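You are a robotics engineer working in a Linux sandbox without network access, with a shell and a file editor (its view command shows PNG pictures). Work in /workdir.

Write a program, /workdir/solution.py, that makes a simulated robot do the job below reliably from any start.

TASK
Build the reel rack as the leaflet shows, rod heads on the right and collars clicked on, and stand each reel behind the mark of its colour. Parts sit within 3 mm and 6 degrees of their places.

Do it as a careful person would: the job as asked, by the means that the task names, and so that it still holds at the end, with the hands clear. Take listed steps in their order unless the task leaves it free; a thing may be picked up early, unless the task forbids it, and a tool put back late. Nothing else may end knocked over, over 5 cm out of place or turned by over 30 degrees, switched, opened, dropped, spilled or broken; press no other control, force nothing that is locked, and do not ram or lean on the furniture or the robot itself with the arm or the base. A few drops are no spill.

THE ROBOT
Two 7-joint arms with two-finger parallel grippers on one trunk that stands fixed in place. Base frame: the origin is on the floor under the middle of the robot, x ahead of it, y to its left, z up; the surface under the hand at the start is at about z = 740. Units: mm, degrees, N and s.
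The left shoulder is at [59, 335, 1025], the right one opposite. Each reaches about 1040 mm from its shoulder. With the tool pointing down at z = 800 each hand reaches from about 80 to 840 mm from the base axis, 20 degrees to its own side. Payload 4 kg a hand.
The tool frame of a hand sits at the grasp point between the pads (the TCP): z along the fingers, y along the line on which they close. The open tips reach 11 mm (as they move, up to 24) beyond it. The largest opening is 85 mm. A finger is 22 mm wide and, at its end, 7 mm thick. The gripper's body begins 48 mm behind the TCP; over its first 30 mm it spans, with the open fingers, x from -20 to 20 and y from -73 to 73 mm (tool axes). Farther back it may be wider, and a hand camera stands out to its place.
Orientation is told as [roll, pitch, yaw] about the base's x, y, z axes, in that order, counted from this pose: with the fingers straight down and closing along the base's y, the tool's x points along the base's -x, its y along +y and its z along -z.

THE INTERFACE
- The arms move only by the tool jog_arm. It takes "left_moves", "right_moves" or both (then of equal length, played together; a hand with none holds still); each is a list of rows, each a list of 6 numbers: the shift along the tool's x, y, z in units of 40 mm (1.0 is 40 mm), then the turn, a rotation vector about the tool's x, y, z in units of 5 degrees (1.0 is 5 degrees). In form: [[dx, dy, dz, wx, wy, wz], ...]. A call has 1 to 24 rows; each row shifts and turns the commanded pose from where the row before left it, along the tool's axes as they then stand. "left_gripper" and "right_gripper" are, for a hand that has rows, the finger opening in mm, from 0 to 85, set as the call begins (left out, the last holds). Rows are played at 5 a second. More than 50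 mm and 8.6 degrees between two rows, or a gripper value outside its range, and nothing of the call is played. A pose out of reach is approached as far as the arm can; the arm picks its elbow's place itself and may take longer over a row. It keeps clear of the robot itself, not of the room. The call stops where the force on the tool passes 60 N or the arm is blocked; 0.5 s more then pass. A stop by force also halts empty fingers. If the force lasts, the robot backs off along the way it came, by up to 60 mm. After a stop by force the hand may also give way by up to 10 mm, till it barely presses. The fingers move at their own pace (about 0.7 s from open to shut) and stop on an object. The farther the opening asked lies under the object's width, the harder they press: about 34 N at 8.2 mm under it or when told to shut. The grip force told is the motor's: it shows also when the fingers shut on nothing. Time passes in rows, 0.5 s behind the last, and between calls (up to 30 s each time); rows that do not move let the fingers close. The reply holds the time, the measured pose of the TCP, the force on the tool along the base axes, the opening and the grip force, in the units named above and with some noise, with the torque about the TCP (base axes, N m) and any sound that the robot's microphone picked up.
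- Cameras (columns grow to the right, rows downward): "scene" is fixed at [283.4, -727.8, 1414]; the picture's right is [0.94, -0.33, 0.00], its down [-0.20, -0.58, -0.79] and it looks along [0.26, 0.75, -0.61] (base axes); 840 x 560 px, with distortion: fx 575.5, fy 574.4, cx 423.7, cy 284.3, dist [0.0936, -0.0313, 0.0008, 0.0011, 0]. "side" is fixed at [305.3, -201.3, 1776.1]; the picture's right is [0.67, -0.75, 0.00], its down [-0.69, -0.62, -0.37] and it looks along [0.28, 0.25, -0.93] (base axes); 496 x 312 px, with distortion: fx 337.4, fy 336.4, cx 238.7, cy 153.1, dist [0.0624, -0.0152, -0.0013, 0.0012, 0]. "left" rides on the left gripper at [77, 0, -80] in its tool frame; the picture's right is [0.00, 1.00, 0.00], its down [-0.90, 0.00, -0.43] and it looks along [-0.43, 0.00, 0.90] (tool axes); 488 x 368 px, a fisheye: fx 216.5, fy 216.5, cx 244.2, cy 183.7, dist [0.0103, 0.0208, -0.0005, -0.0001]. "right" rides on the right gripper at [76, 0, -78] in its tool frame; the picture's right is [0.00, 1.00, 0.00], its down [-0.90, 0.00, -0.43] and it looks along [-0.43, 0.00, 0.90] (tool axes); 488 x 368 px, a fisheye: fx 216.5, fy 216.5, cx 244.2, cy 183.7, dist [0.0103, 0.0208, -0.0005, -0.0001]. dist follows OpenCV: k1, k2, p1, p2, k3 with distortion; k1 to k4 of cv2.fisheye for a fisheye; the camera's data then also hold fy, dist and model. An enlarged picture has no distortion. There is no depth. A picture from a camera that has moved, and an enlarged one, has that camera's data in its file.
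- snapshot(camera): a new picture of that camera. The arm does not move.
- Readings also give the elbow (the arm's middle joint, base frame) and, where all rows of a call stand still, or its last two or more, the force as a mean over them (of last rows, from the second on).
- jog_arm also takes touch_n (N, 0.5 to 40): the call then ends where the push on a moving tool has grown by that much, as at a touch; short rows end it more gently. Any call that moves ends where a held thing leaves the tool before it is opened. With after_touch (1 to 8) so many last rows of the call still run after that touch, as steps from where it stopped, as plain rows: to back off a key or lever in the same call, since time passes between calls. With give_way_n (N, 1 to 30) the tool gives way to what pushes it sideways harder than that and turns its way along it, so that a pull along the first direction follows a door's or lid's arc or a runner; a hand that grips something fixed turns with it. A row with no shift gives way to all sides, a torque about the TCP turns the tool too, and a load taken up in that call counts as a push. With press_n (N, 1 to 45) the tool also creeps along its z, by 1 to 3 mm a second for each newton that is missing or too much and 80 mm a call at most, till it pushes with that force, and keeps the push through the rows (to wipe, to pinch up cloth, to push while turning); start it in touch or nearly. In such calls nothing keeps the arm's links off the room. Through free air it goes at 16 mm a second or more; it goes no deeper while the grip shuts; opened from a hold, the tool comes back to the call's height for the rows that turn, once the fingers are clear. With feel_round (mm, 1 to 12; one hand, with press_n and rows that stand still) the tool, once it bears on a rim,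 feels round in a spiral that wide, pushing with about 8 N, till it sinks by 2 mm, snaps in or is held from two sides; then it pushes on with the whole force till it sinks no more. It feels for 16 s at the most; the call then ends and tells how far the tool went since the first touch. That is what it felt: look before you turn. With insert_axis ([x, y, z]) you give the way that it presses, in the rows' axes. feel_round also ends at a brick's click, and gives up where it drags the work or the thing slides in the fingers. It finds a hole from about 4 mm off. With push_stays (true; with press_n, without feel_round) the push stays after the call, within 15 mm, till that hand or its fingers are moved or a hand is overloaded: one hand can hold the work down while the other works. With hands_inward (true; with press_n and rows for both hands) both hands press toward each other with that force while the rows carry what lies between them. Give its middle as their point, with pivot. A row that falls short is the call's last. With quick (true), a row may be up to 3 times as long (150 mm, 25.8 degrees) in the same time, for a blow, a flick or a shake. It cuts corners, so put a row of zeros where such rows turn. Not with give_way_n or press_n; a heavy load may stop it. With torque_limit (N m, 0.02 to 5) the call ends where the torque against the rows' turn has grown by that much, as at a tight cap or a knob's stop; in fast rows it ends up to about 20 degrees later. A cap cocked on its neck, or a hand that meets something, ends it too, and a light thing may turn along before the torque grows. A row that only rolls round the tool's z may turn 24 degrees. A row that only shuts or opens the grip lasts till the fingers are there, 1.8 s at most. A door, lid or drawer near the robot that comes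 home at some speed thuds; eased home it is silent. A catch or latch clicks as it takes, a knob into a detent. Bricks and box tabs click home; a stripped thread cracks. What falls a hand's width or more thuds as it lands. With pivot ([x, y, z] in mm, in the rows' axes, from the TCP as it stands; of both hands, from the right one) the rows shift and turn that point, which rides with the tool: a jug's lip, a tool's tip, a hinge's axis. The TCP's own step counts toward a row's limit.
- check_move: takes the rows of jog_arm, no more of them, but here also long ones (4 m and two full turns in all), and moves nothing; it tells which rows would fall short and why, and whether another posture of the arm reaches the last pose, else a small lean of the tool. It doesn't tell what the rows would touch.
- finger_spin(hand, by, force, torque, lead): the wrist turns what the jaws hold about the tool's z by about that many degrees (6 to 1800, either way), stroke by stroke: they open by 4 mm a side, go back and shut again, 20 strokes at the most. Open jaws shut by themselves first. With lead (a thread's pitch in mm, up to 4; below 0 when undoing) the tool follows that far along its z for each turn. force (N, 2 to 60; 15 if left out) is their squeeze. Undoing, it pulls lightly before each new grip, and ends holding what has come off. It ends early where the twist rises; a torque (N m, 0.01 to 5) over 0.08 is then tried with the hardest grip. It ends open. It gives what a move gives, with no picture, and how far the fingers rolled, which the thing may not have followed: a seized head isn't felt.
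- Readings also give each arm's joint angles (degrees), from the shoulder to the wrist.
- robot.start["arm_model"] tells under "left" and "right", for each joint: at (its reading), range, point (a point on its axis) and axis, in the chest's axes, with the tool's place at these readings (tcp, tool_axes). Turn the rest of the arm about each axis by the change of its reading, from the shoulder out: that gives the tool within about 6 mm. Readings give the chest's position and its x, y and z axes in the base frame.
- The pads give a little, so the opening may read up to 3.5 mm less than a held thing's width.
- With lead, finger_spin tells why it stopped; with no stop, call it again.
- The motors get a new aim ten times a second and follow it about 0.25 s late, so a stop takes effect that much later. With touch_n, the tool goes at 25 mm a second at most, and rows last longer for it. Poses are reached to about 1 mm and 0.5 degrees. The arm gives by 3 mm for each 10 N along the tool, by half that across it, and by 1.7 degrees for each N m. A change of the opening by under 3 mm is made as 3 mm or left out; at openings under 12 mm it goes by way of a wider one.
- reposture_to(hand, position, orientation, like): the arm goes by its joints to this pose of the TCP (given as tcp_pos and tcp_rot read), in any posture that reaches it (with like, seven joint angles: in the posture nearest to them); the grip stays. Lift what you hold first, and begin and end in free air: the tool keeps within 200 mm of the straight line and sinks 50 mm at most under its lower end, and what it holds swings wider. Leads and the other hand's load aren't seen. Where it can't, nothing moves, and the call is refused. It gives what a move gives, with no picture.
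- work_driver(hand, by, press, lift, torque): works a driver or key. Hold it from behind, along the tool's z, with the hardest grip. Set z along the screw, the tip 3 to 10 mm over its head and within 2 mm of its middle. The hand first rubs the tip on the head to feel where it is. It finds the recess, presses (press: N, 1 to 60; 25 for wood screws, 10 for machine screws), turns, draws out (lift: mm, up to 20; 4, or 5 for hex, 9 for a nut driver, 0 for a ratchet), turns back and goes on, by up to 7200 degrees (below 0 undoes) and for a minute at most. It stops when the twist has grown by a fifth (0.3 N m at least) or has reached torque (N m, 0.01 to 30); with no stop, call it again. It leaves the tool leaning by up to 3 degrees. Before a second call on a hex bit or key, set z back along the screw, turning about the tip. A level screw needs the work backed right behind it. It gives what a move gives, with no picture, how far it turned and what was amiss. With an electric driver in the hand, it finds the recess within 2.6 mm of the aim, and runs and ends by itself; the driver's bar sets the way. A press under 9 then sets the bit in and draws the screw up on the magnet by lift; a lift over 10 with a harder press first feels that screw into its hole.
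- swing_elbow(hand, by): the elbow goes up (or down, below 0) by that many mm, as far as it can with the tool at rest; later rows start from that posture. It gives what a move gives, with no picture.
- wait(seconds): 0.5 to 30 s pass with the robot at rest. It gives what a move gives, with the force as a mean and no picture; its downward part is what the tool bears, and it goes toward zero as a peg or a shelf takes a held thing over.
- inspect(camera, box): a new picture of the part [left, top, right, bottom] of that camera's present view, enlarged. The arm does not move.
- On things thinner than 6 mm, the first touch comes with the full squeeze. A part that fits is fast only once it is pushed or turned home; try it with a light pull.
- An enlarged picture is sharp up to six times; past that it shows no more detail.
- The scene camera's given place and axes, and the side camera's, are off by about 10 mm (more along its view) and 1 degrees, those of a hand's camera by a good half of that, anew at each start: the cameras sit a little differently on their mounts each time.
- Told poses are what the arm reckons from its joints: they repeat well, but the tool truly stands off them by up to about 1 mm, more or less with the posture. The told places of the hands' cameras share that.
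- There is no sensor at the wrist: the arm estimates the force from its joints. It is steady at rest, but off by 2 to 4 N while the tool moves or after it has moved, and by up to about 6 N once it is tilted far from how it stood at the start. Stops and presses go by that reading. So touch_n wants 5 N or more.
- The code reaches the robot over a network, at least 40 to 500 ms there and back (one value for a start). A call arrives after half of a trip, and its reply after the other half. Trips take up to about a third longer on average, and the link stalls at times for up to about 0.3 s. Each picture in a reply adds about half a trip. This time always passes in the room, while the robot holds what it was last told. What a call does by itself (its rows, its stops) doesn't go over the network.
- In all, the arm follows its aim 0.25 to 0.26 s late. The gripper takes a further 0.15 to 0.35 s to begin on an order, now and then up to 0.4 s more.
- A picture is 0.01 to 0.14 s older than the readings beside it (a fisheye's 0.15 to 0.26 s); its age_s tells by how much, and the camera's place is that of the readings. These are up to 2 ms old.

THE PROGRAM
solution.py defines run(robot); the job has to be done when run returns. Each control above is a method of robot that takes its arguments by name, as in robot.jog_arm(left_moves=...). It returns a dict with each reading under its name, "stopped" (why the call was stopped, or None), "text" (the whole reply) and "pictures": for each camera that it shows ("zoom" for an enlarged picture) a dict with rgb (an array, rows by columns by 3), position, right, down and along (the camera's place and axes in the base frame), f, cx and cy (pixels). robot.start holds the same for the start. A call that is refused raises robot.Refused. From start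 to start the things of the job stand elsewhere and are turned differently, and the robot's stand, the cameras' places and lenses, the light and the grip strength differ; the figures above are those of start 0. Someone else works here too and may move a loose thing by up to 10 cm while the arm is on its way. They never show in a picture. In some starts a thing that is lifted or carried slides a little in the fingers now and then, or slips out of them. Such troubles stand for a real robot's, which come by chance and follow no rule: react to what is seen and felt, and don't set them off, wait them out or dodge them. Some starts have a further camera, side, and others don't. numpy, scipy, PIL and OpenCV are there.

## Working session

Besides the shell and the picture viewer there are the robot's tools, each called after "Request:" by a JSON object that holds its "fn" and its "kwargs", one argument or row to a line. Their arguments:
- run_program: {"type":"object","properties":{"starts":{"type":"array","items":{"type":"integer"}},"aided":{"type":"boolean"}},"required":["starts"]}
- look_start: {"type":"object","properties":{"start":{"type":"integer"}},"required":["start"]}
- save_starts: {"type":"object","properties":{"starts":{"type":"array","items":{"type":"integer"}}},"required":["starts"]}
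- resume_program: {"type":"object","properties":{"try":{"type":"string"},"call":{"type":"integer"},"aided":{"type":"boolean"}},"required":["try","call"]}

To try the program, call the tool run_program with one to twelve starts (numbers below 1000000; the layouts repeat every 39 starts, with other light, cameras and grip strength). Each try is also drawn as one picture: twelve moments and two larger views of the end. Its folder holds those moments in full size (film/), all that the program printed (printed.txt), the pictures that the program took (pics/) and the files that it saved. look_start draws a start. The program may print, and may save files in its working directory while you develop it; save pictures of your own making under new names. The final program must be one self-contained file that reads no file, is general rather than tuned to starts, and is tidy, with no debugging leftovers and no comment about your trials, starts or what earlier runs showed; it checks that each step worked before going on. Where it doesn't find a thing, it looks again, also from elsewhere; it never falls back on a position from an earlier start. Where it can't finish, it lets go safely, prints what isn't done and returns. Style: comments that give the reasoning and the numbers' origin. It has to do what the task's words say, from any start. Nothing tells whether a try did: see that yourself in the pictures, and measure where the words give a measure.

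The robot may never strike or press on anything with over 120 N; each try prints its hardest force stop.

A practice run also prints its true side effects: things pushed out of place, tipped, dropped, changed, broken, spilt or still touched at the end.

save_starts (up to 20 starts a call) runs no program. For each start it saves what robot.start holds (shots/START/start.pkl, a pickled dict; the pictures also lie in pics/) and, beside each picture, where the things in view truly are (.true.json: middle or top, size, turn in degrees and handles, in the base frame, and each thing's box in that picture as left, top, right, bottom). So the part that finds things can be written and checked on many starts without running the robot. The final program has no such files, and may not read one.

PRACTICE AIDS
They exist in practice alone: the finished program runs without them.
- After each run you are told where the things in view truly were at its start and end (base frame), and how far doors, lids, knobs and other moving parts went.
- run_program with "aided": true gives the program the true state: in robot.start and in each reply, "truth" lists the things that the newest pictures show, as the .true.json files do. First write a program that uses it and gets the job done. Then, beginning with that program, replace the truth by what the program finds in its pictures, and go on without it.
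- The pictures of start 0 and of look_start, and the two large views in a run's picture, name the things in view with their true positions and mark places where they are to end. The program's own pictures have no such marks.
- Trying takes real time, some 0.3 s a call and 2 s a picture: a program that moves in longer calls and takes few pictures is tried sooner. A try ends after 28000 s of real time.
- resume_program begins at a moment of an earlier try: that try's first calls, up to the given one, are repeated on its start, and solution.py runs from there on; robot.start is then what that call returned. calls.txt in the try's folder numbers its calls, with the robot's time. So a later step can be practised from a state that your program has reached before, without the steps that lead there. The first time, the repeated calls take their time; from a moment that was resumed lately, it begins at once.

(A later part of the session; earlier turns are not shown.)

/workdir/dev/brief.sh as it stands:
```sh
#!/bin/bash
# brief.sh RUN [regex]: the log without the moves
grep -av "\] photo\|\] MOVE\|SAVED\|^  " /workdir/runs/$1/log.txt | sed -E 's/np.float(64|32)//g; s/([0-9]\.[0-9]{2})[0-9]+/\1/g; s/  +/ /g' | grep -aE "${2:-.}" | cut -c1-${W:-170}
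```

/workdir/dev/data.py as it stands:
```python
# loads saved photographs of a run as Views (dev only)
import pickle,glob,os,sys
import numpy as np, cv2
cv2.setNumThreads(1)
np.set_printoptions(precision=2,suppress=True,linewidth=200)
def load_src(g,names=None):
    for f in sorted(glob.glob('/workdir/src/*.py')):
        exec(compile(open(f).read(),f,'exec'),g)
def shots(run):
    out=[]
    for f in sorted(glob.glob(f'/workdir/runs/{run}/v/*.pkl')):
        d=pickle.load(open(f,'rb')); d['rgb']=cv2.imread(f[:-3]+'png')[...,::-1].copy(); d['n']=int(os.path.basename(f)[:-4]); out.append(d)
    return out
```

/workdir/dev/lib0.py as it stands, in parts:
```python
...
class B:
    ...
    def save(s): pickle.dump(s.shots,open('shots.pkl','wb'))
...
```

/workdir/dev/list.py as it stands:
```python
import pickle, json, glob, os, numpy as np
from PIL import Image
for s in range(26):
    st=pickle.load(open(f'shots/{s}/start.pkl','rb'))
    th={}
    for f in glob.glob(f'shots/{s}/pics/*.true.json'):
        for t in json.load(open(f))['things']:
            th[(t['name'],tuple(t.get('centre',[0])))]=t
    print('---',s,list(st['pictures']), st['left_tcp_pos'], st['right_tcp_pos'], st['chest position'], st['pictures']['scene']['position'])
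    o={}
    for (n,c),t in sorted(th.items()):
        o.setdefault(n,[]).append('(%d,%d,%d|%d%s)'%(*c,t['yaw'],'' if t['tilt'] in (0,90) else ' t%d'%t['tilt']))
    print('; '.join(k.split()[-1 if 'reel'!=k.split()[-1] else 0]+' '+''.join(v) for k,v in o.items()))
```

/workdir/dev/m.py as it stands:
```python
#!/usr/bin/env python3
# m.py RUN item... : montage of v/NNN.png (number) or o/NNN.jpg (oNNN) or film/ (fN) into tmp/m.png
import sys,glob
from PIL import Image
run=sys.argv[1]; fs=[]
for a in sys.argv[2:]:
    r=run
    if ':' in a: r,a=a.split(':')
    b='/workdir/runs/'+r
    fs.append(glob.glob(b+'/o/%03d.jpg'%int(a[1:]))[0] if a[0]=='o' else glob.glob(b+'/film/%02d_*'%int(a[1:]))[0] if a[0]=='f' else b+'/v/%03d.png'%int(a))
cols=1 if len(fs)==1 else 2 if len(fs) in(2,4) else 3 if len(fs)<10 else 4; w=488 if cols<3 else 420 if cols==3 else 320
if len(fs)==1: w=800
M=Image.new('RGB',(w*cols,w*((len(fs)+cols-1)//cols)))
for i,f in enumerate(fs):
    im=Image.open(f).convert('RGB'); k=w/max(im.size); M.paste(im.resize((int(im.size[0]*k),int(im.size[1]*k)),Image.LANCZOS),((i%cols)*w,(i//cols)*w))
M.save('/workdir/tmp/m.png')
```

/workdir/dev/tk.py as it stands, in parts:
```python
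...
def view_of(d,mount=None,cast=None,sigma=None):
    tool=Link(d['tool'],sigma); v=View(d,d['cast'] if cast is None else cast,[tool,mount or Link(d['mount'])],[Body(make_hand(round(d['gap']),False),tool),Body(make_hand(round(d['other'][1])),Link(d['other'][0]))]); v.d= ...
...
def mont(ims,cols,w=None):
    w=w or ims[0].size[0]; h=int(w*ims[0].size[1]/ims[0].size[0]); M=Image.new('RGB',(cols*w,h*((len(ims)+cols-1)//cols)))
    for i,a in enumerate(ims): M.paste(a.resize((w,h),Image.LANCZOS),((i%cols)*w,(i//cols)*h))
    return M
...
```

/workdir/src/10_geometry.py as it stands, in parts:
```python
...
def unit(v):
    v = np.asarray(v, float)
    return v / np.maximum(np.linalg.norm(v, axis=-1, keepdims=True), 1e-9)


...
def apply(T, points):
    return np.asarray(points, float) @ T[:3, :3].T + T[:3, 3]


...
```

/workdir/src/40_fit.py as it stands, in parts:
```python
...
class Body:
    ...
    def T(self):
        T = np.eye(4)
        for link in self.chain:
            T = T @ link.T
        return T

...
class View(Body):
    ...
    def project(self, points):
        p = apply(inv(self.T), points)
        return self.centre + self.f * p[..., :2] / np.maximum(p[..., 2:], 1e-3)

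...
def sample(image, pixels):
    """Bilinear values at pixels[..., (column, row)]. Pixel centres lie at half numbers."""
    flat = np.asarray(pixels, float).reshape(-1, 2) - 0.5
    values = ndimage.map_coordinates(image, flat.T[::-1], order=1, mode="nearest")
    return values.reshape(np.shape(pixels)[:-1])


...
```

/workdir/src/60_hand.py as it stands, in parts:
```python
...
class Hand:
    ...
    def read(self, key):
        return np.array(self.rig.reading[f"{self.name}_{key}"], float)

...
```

View /workdir/tmp/m.png

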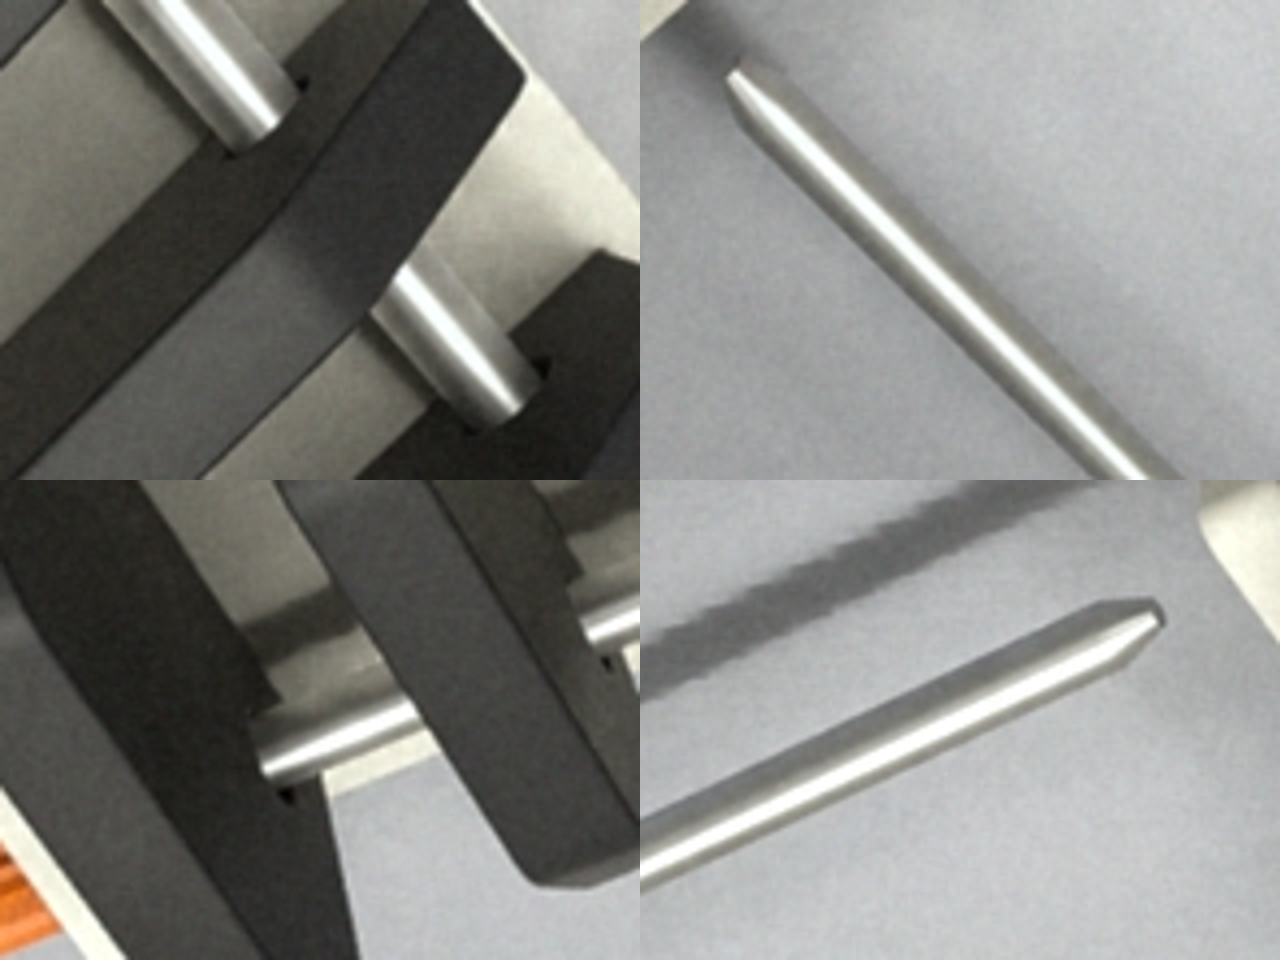

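```bash
cd /workdir; cat > dev/rodprof.py <<'E'
exec(open('/workdir/dev/tk.py').read())
import matplotlib; matplotlib.use('Agg')
E
python3 -c "import matplotlib" ; cat > dev/rodprof.py <<'E'
exec(open('/workdir/dev/tk.py').read())
strips=[]
for run in sorted(os.listdir('/workdir/runs')):
    if run<'010': continue
    for f in sorted(glob.glob(f'/workdir/runs/{run}/v/*.pkl')):
        d=pickle.load(open(f,'rb'))
        if d.get('load') and d['load'][0]=='rod' and 'watch' in d['tag'] :
            d['rgb']=cv2.imread(f[:-3]+'png')[...,::-1].copy(); v=view_of(d); T=d['load'][2]
            eye=v.T[:3,3]; tip=apply(T,(199,0,0)); ac=unit(np.cross(T[:3,0],tip-eye))
            xs=np.arange(130,210,.5); os_=np.arange(-12,12,.25)
            P=apply(T,np.outer(xs,X))[:,None]+os_[None,:,None]*ac
            px=v.project(P); raw=d['rgb'].astype(np.float32)/d['cast']
            s=np.stack([sample(raw[...,c],px) for c in range(3)],-1); s/=np.median(s)
            im=Image.fromarray((255*np.clip(s/1.5,0,1)).astype('u1')).resize((120,200)); ImageDraw.Draw(im).text((2,2),run[:3]+'s'+run[9:]+' '+f[-7:-4],fill=(255,0,0))
            strips.append(im)
print(len(strips)); mont(strips[:60],12).save('/workdir/tmp/m.png')
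E
python3 dev/rodprof.py
```

```text
40Traceback (most recent call last):
  File "<string>", line 1, in <module>
    import matplotlib
ModuleNotFoundError: No module named 'matplotlib'
```

View /workdir/tmp/m.png

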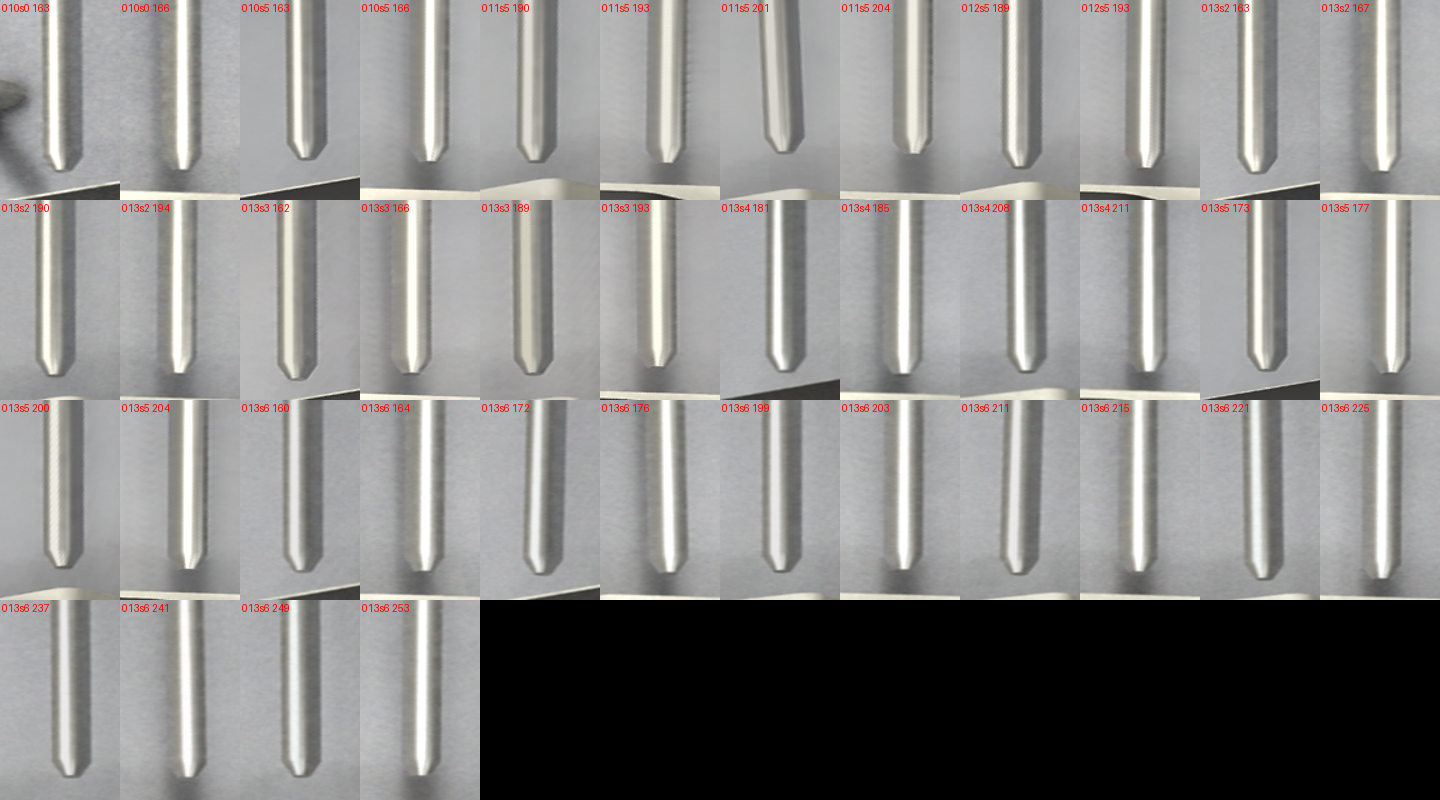

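```bash
cd /workdir; cat > dev/rodprof2.py <<'E'
exec(open('/workdir/dev/tk.py').read())
def shaft_line(view,T,xs=np.arange(120,190,1.0)):
    ac=unit(np.cross(T[:3,0],apply(T,(199,0,0))-view.T[:3,3]))
    offs=np.arange(-16,16.01,.2); best=None
    axis=apply(T,np.outer(xs,X))
    for slope in np.arange(-.12,.121,.004):
        P=axis[:,None]+(offs[None]+slope*(xs-199)[:,None])[...,None]*ac
        prof=sample(view.tone('light'),view.project(P)).mean(0)
        ridge=-ndimage.gaussian_filter1d(prof,1.3/.2,order=2,mode='nearest')
        sharp=(np.diff(prof)**2).sum()
        if best is None or sharp>best[0]: best=(sharp,slope,offs[ridge.argmax()],prof,P)
    _,slope,g,prof,P=best
    warm=sample((view.rgb[...,0]-view.rgb[...,2])/view.tone('light'),view.project(P)).mean(0)
    return slope,g,offs,prof,warm
strips=[]
for run in sorted(os.listdir('/workdir/runs')):
    if run<'010': continue
    for f in sorted(glob.glob(f'/workdir/runs/{run}/v/*.pkl')):
        d=pickle.load(open(f,'rb'))
        if d.get('load') and d['load'][0]=='rod' and 'watch' in d['tag'] :
            d['rgb']=cv2.imread(f[:-3]+'png')[...,::-1].copy(); v=view_of(d); T=d['load'][2]
            slope,g,offs,prof,warm=shaft_line(v,T)
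            im=Image.new('RGB',(180,180),'white'); D=ImageDraw.Draw(im); D.text((2,2),run[:3]+'s'+run[9:]+' '+f[-7:-4]+' %.1f'%g,fill=0)
            for k in(-4,0,4): D.line([90+10*k,10,90+10*k,180],fill=(200,200,200))
            t=np.median(prof)
            D.line([(90+10*(o-g),120-150*(p/t-1)) for o,p in zip(offs,prof)],fill=(0,0,0))
            D.line([(90+10*(o-g),80-500*p) for o,p in zip(offs,warm)],fill=(255,0,0))
            strips.append(im)
print(len(strips)); mont(strips[:60],8).save('/workdir/tmp/m.png')
E
python3 dev/rodprof2.py
```

```text
40
```

View /workdir/tmp/m.png

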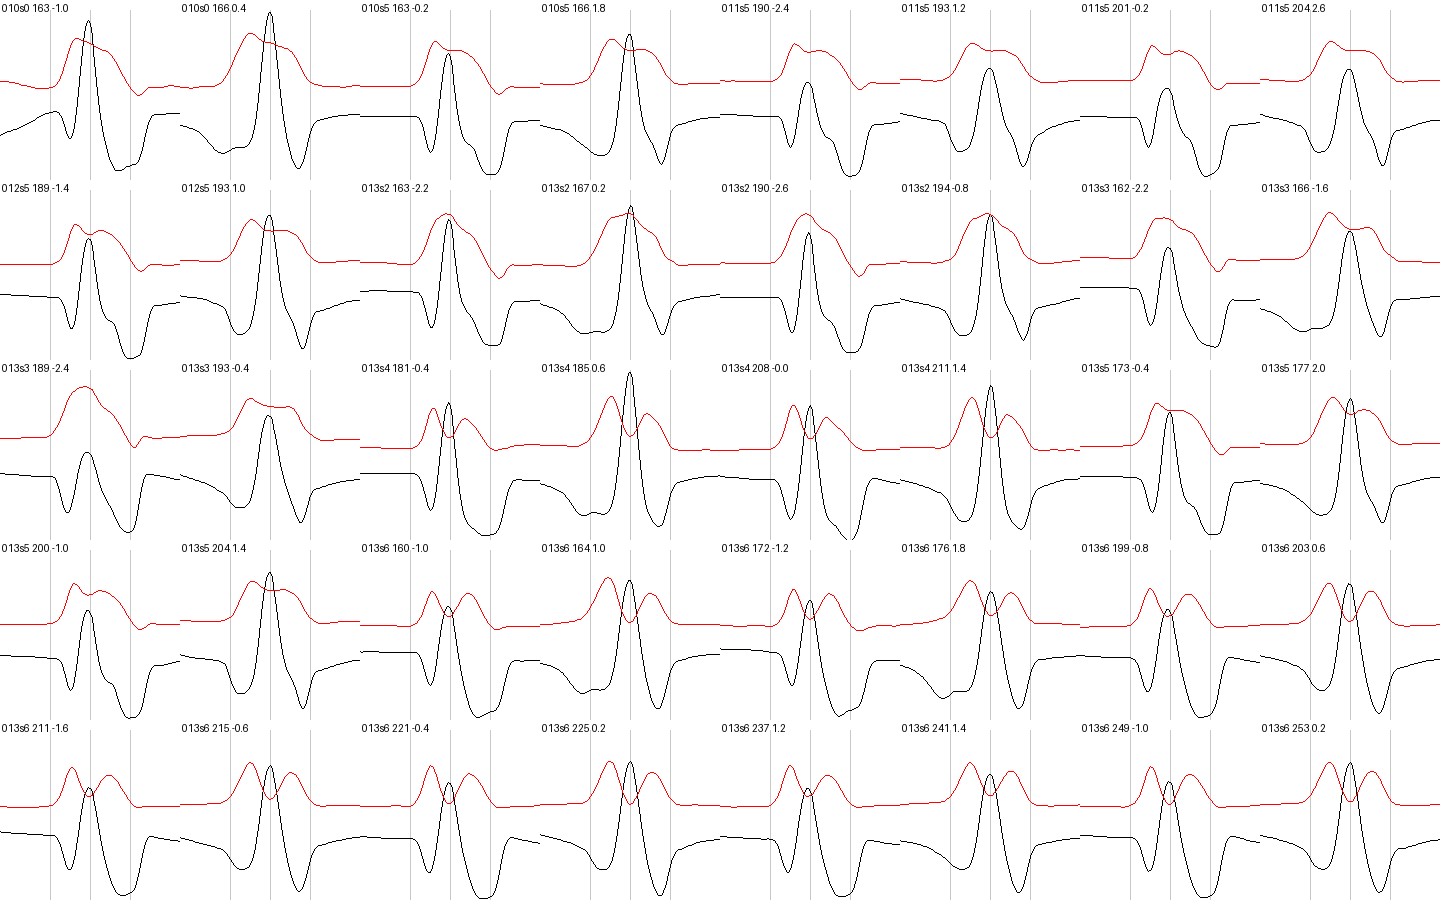

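```bash
cd /workdir; W=200 dev/brief.sh 013_start2 'find_again (green|yellow)|line_up (green|yellow|blue)|confirm (green|blue)'; ls runs/013_start2/v | tail -24 | tr '\n' ' '; sed -n '/===== yellow/,$p' runs/013_start2/log.txt | grep -a MOVE | cut -c1-250 | head -12
```

```text
[318 677s] find_again green merit 0.96 [693.2 130.11 793.3 ] yaw -78.36 true ([694.0, 130.0, 793.0], 48.0, 90)
[326 693s] line_up green reel [1. 1. 1. 1.] slide [-0.42 1.21 -0.67 -0.24 1.08 -0.77] rack [-0.05 -0.76 0.04 -0.01 -0.01 0.11]
[337 710s] confirm green reel [1. 1. 0.92 1. ] [-0.55 0.06 0.33 0.34 0.08 -0.57] rack [-0.22 0.34 -0.11 0.01 -0.01 -0.03]
[372 780s] line_up blue reel [1. 0.94 1. 0.99] slide [-0.77 1.08 -1.67 -0.23 0.47 -0.76] rack [ 0.16 -0.43 -0.2 -0.01 0.07 -0.05]
[383 798s] confirm blue reel [1. 1. 0.9 1. ] [-0.17 0.07 0.33 0.23 0.3 -0.8 ] rack [-0.51 0.37 -0.15 0.02 0.02 0.03]
[385 802s] find_again yellow merit 0.96 [673.18 229.79 793.24] yaw -78.37 true ([674.0, 229.0, 793.0], -80.0, 90)
362.pkl 362.png 364.pkl 364.png 370.pkl 370.png 372.pkl 372.png 382.pkl 382.png 383.pkl 383.png 385.pkl 385.png 387.pkl 387.png 395.pkl 395.png 396.pkl 396.png 398.pkl 398.png 399.pkl 399.png [384 802s] MOVE pick/travel moves=11 gripper=85.0 l [671.4, 229.9, 944.8] [0.1, 0.0, -168.4] F[1.6, -1.4, 0.9] g85.2/0 q[24, 50, 37, 54, -28, 84, -6] 
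[386 806s] MOVE fetch/pick moves=6 gripper=28.0 l [672.8, 229.5, 882.3] [0.0, -0.2, -168.4] F[0.7, 0.8, 0.4] g28.8/0 q[24, 53, 35, 60, -28, 75, -5] 
[388 809s] MOVE fetch/pick touch_n=9.0 moves=10 l [672.3, 229.8, 839.4] [0.0, -0.2, -168.5] F[1.1, 0.0, 2.9] g28.8/0 q[24, 56, 35, 63, -30, 70, -3] 
[389 810s] MOVE pick/set_grip moves=1 gripper=0.0 l [672.4, 229.7, 840.2] [-0.1, 0.4, -168.5] F[0.7, 0.4, 2.5] g20.0/38 q[25, 55, 35, 63, -30, 70, -3] 
[390 813s] MOVE travel/park moves=5 r [400.3, -428.8, 1019.6] [0.3, 0.0, 62.1] F[-0.8, -0.7, -0.5] g85.2/0 q[-8, 8, 10, 103, -2, 70, -100] 
[391 818s] MOVE line_up/travel moves=24 l [515.5, -8.1, 997.4] [0.2, 0.4, -174.9] F[3.2, 1.7, 1.1] g0.0/31 q[54, 40, 37, 63, -23, 83, -26] stopped in row 18 (left hand): the held thing left the tool; the commanded pose is now the measured one
[392 822s] MOVE wide_views/park moves=12 l [400.6, 429.0, 1021.0] [0.0, 0.2, -122.4] F[1.4, -1.3, 1.3] g0.0/31 q[35, 12, 62, 104, -11, 71, -27] 
[393 828s] MOVE wide_views/move_both moves=24 gripper=85.0 moves=24 gripper=85.0 l [540.4, 130.3, 1040.2] [-0.2, 0.2, 89.9] F[-0.2, 0.0, 0.5] g85.2/0 q[34, 30, 21, 68, -11, 83, 76] r [519.8, -378.0, 1036.4] [0.0, -0.1, -119.7] F[-1.1, -1.3, -1.3] g85
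[394 830s] MOVE wide_views/move_both moves=5 gripper=85.0 moves=5 gripper=85.0 l [540.3, 130.3, 1040.2] [-0.2, 0.1, 89.9] F[-0.2, 0.3, 0.4] g85.2/0 q[34, 30, 21, 68, -11, 83, 76] r [539.2, -370.3, 1039.3] [0.2, -0.1, -89.9] F[-0.8, -0.9, 0.3] g85.2/0
[397 834s] MOVE wide_views/move_both moves=7 gripper=85.0 moves=7 gripper=85.0 l [539.7, 370.4, 1040.0] [0.1, -0.1, 90.2] F[-0.3, -0.5, 1.8] g85.2/0 q[10, 25, 24, 77, -10, 80, 104] r [539.5, -130.1, 1039.5] [-0.2, 0.1, -89.9] F[-1.6, -0.4, 0.3] g85.2
```

```bash
cd /workdir; python3 dev/m.py 013_start2 395 396 370 382 387 013_start0:f11
```

```text
(no output)
```

View /workdir/tmp/m.png

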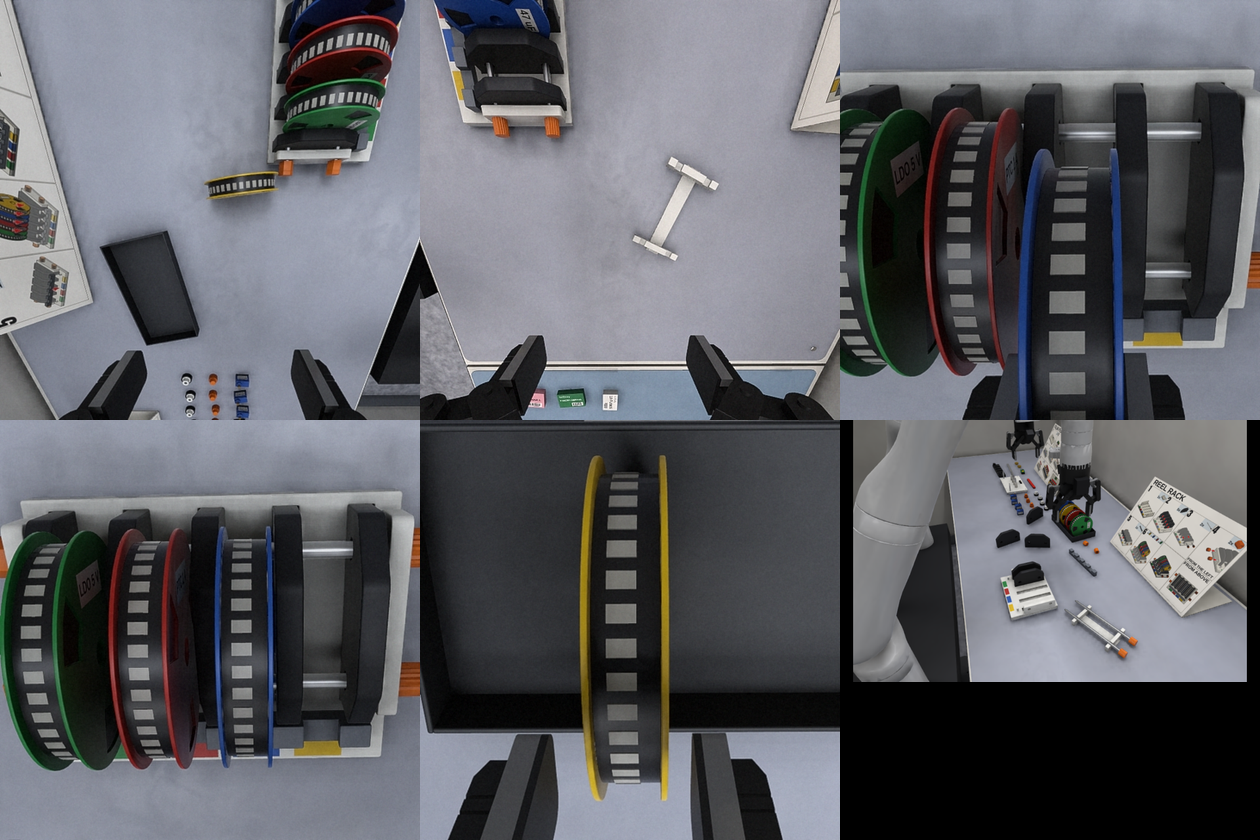

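```bash
cd /workdir; W=900 dev/brief.sh 013_start3 'survey'; W=200 dev/brief.sh 013_start3 | tail -12; ls runs/013_start3/v | tail -22 | tr '\n' ' '; ls runs/013_start3/st
```

```text
[21 41s] survey [('green', 702.0, 187.0, 0.91), ('red', 696.0, 237.0, 0.77), ('blue', 687.0, 340.0, 0.89), ('yellow', 691.0, 287.0, 0.78), ('rod', 626.0, -293.0, 0.77), ('rod', 676.0, -291.0, 0.69), ('divider', 540.0, 365.0, 0.98), ('divider', 468.0, 273.0, 0.95), ('divider', 537.0, 234.0, 0.91), ('divider', 408.0, 141.0, 0.89), ('divider', 562.0, 121.0, 0.79), ('guide', 637.0, -11.0, 0.5), ('collar', 579.0, 493.0, 0.99), ('collar', 573.0, 549.0, 0.95), ('collar', 577.0, 438.0, 0.83), ('collar', 680.0, -49.0, 0.83), ('collar', 577.0, 606.0, 0.77), ('collar', 699.0, 126.0, 0.66)] rack [459.75 -24.83 764.5 ]
[224 447s] squeeze 12 [-2.7 20.3 2.6] [ -0.4 -21.3 3.5] False ['stopped', 'text', 't', 'chest position', 'chest axes', 'truth', 'pictures']
[225 449s] TEXT heard: snap
[225 449s] squeeze 16 [-3.7 25.6 4. ] [ -1.7 -27.8 4.5] True ['stopped', 'text', 't', 'chest position', 'chest axes', 'heard', 'truth', 'pictures']
[226 451s] pushed -1.01
[232 459s] confirm back collar [0.9 1. ] [-0.54 0.06 -1.67 0.39 0.22 -0.03] rack [ 1.45 3.04 -0.4 0.01 0.03 0.15]
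[232 459s] true ([453.0, 4.0, 773.0], 179.0, 90) rack ([402.0, -98.0, 763.0], -90.0, 0)
[232 459s] ===== front collar
[234 462s] seam [(0.00), (0.13)]
[234 462s] find_again collar merit 1.0 [700.67 122.66 748.86] yaw -81.48 true ([701.0, 124.0, 749.0], 81.0, 90)
[234 462s] SETBACK there is no good grasp on the collar
[247 487s] Traceback (most recent call last):
AttributeError: 'Body' object has no attribute 'kind'
207.pkl 207.png 209.pkl 209.png 211.pkl 211.png 215.pkl 215.png 217.pkl 217.png 232.pkl 232.png 234.pkl 234.png 243.pkl 243.png 244.pkl 244.png 246.pkl 246.png 247.pkl 247.png 035_t91.4.pkl
059_t135.0.pkl
082_t171.2.pkl
105_t208.3.pkl
128_t245.5.pkl
152_t286.3.pkl
180_t352.6.pkl
205_t413.3.pkl
232_t459.1.pkl
```

```bash
cd /workdir; python3 dev/m.py 013_start3 234 243 244 246; python3 dev/list.py | grep -v '^---' | sed -E 's/; /\n   /g' | grep -E "^ *(collar|green|tote|box|tray)" | paste - - - | cut -c1-170 | head -30
```

```text
   green (710,160,793|42)	   collar (703,92,749|94)(723,31,749|61)	   green (719,65,793|23)
   collar (776,-16,749|58)(791,-72,749|88)	   green (694,130,793|48)	   collar (633,61,749|82)(672,44,749|62)
   green (701,186,793|41)	   collar (678,-49,749|103)(701,124,749|81)	   green (703,275,793|30)
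   collar (730,142,749|83)(752,-16,749|56)	   green (715,137,793|25)	   collar (728,50,749|41)(781,18,749|79)
   green (667,139,793|38)	   collar (603,63,749|48)(675,-116,749|107)	   green (689,293,793|26)
   collar (636,-1,749|86)(743,168,749|82)	   green (716,134,793|49)	   collar (631,8,749|98)(743,-59,749|68)
   green (726,202,793|42)	   collar (723,-74,749|98)(785,51,749|103)	   green (703,210,793|32)
   collar (713,95,749|72)(719,141,749|59)	   green (670,226,793|32)	   collar (712,-25,749|46)(741,139,749|82)
   green (699,158,793|34)	   collar (702,10,749|107)(704,64,749|89)	   green (686,87,793|28)
   collar (766,-4,749|92)(776,-104,749|93)	   tote (696,162,754|82)	   green (722,173,793|32)
   collar (694,-81,749|85)(805,-44,749|63)	   green (726,282,793|18)	   collar (760,101,749|102)(800,158,749|49)
   green (673,179,793|32)	   collar (670,-73,749|54)(775,-60,749|86)	   tote (678,255,754|86)
   green (674,201,793|38)	   collar (694,122,749|117)(702,36,749|48)	   tote (671,277,754|92)
   green (755,141,793|46)	   collar (698,-122,749|75)(709,-44,749|72)	   green (749,85,793|36)
   collar (748,-165,749|76)(748,-127,749|61)	   green (722,154,793|53)	   collar (612,-64,749|91)(743,-42,749|90)
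   green (666,186,793|34)	   collar (629,-23,749|97)(687,53,749|48)	   green (697,185,793|35)
   collar (675,98,749|104)(737,80,749|45)	   green (715,218,793|38)	   collar (605,147,749|74)(759,32,749|67)
   green (746,103,793|41)	   collar (740,-94,749|50)(785,-91,749|61)	   green (740,246,793|27)
   collar (716,82,749|98)(750,39,749|86)		
```

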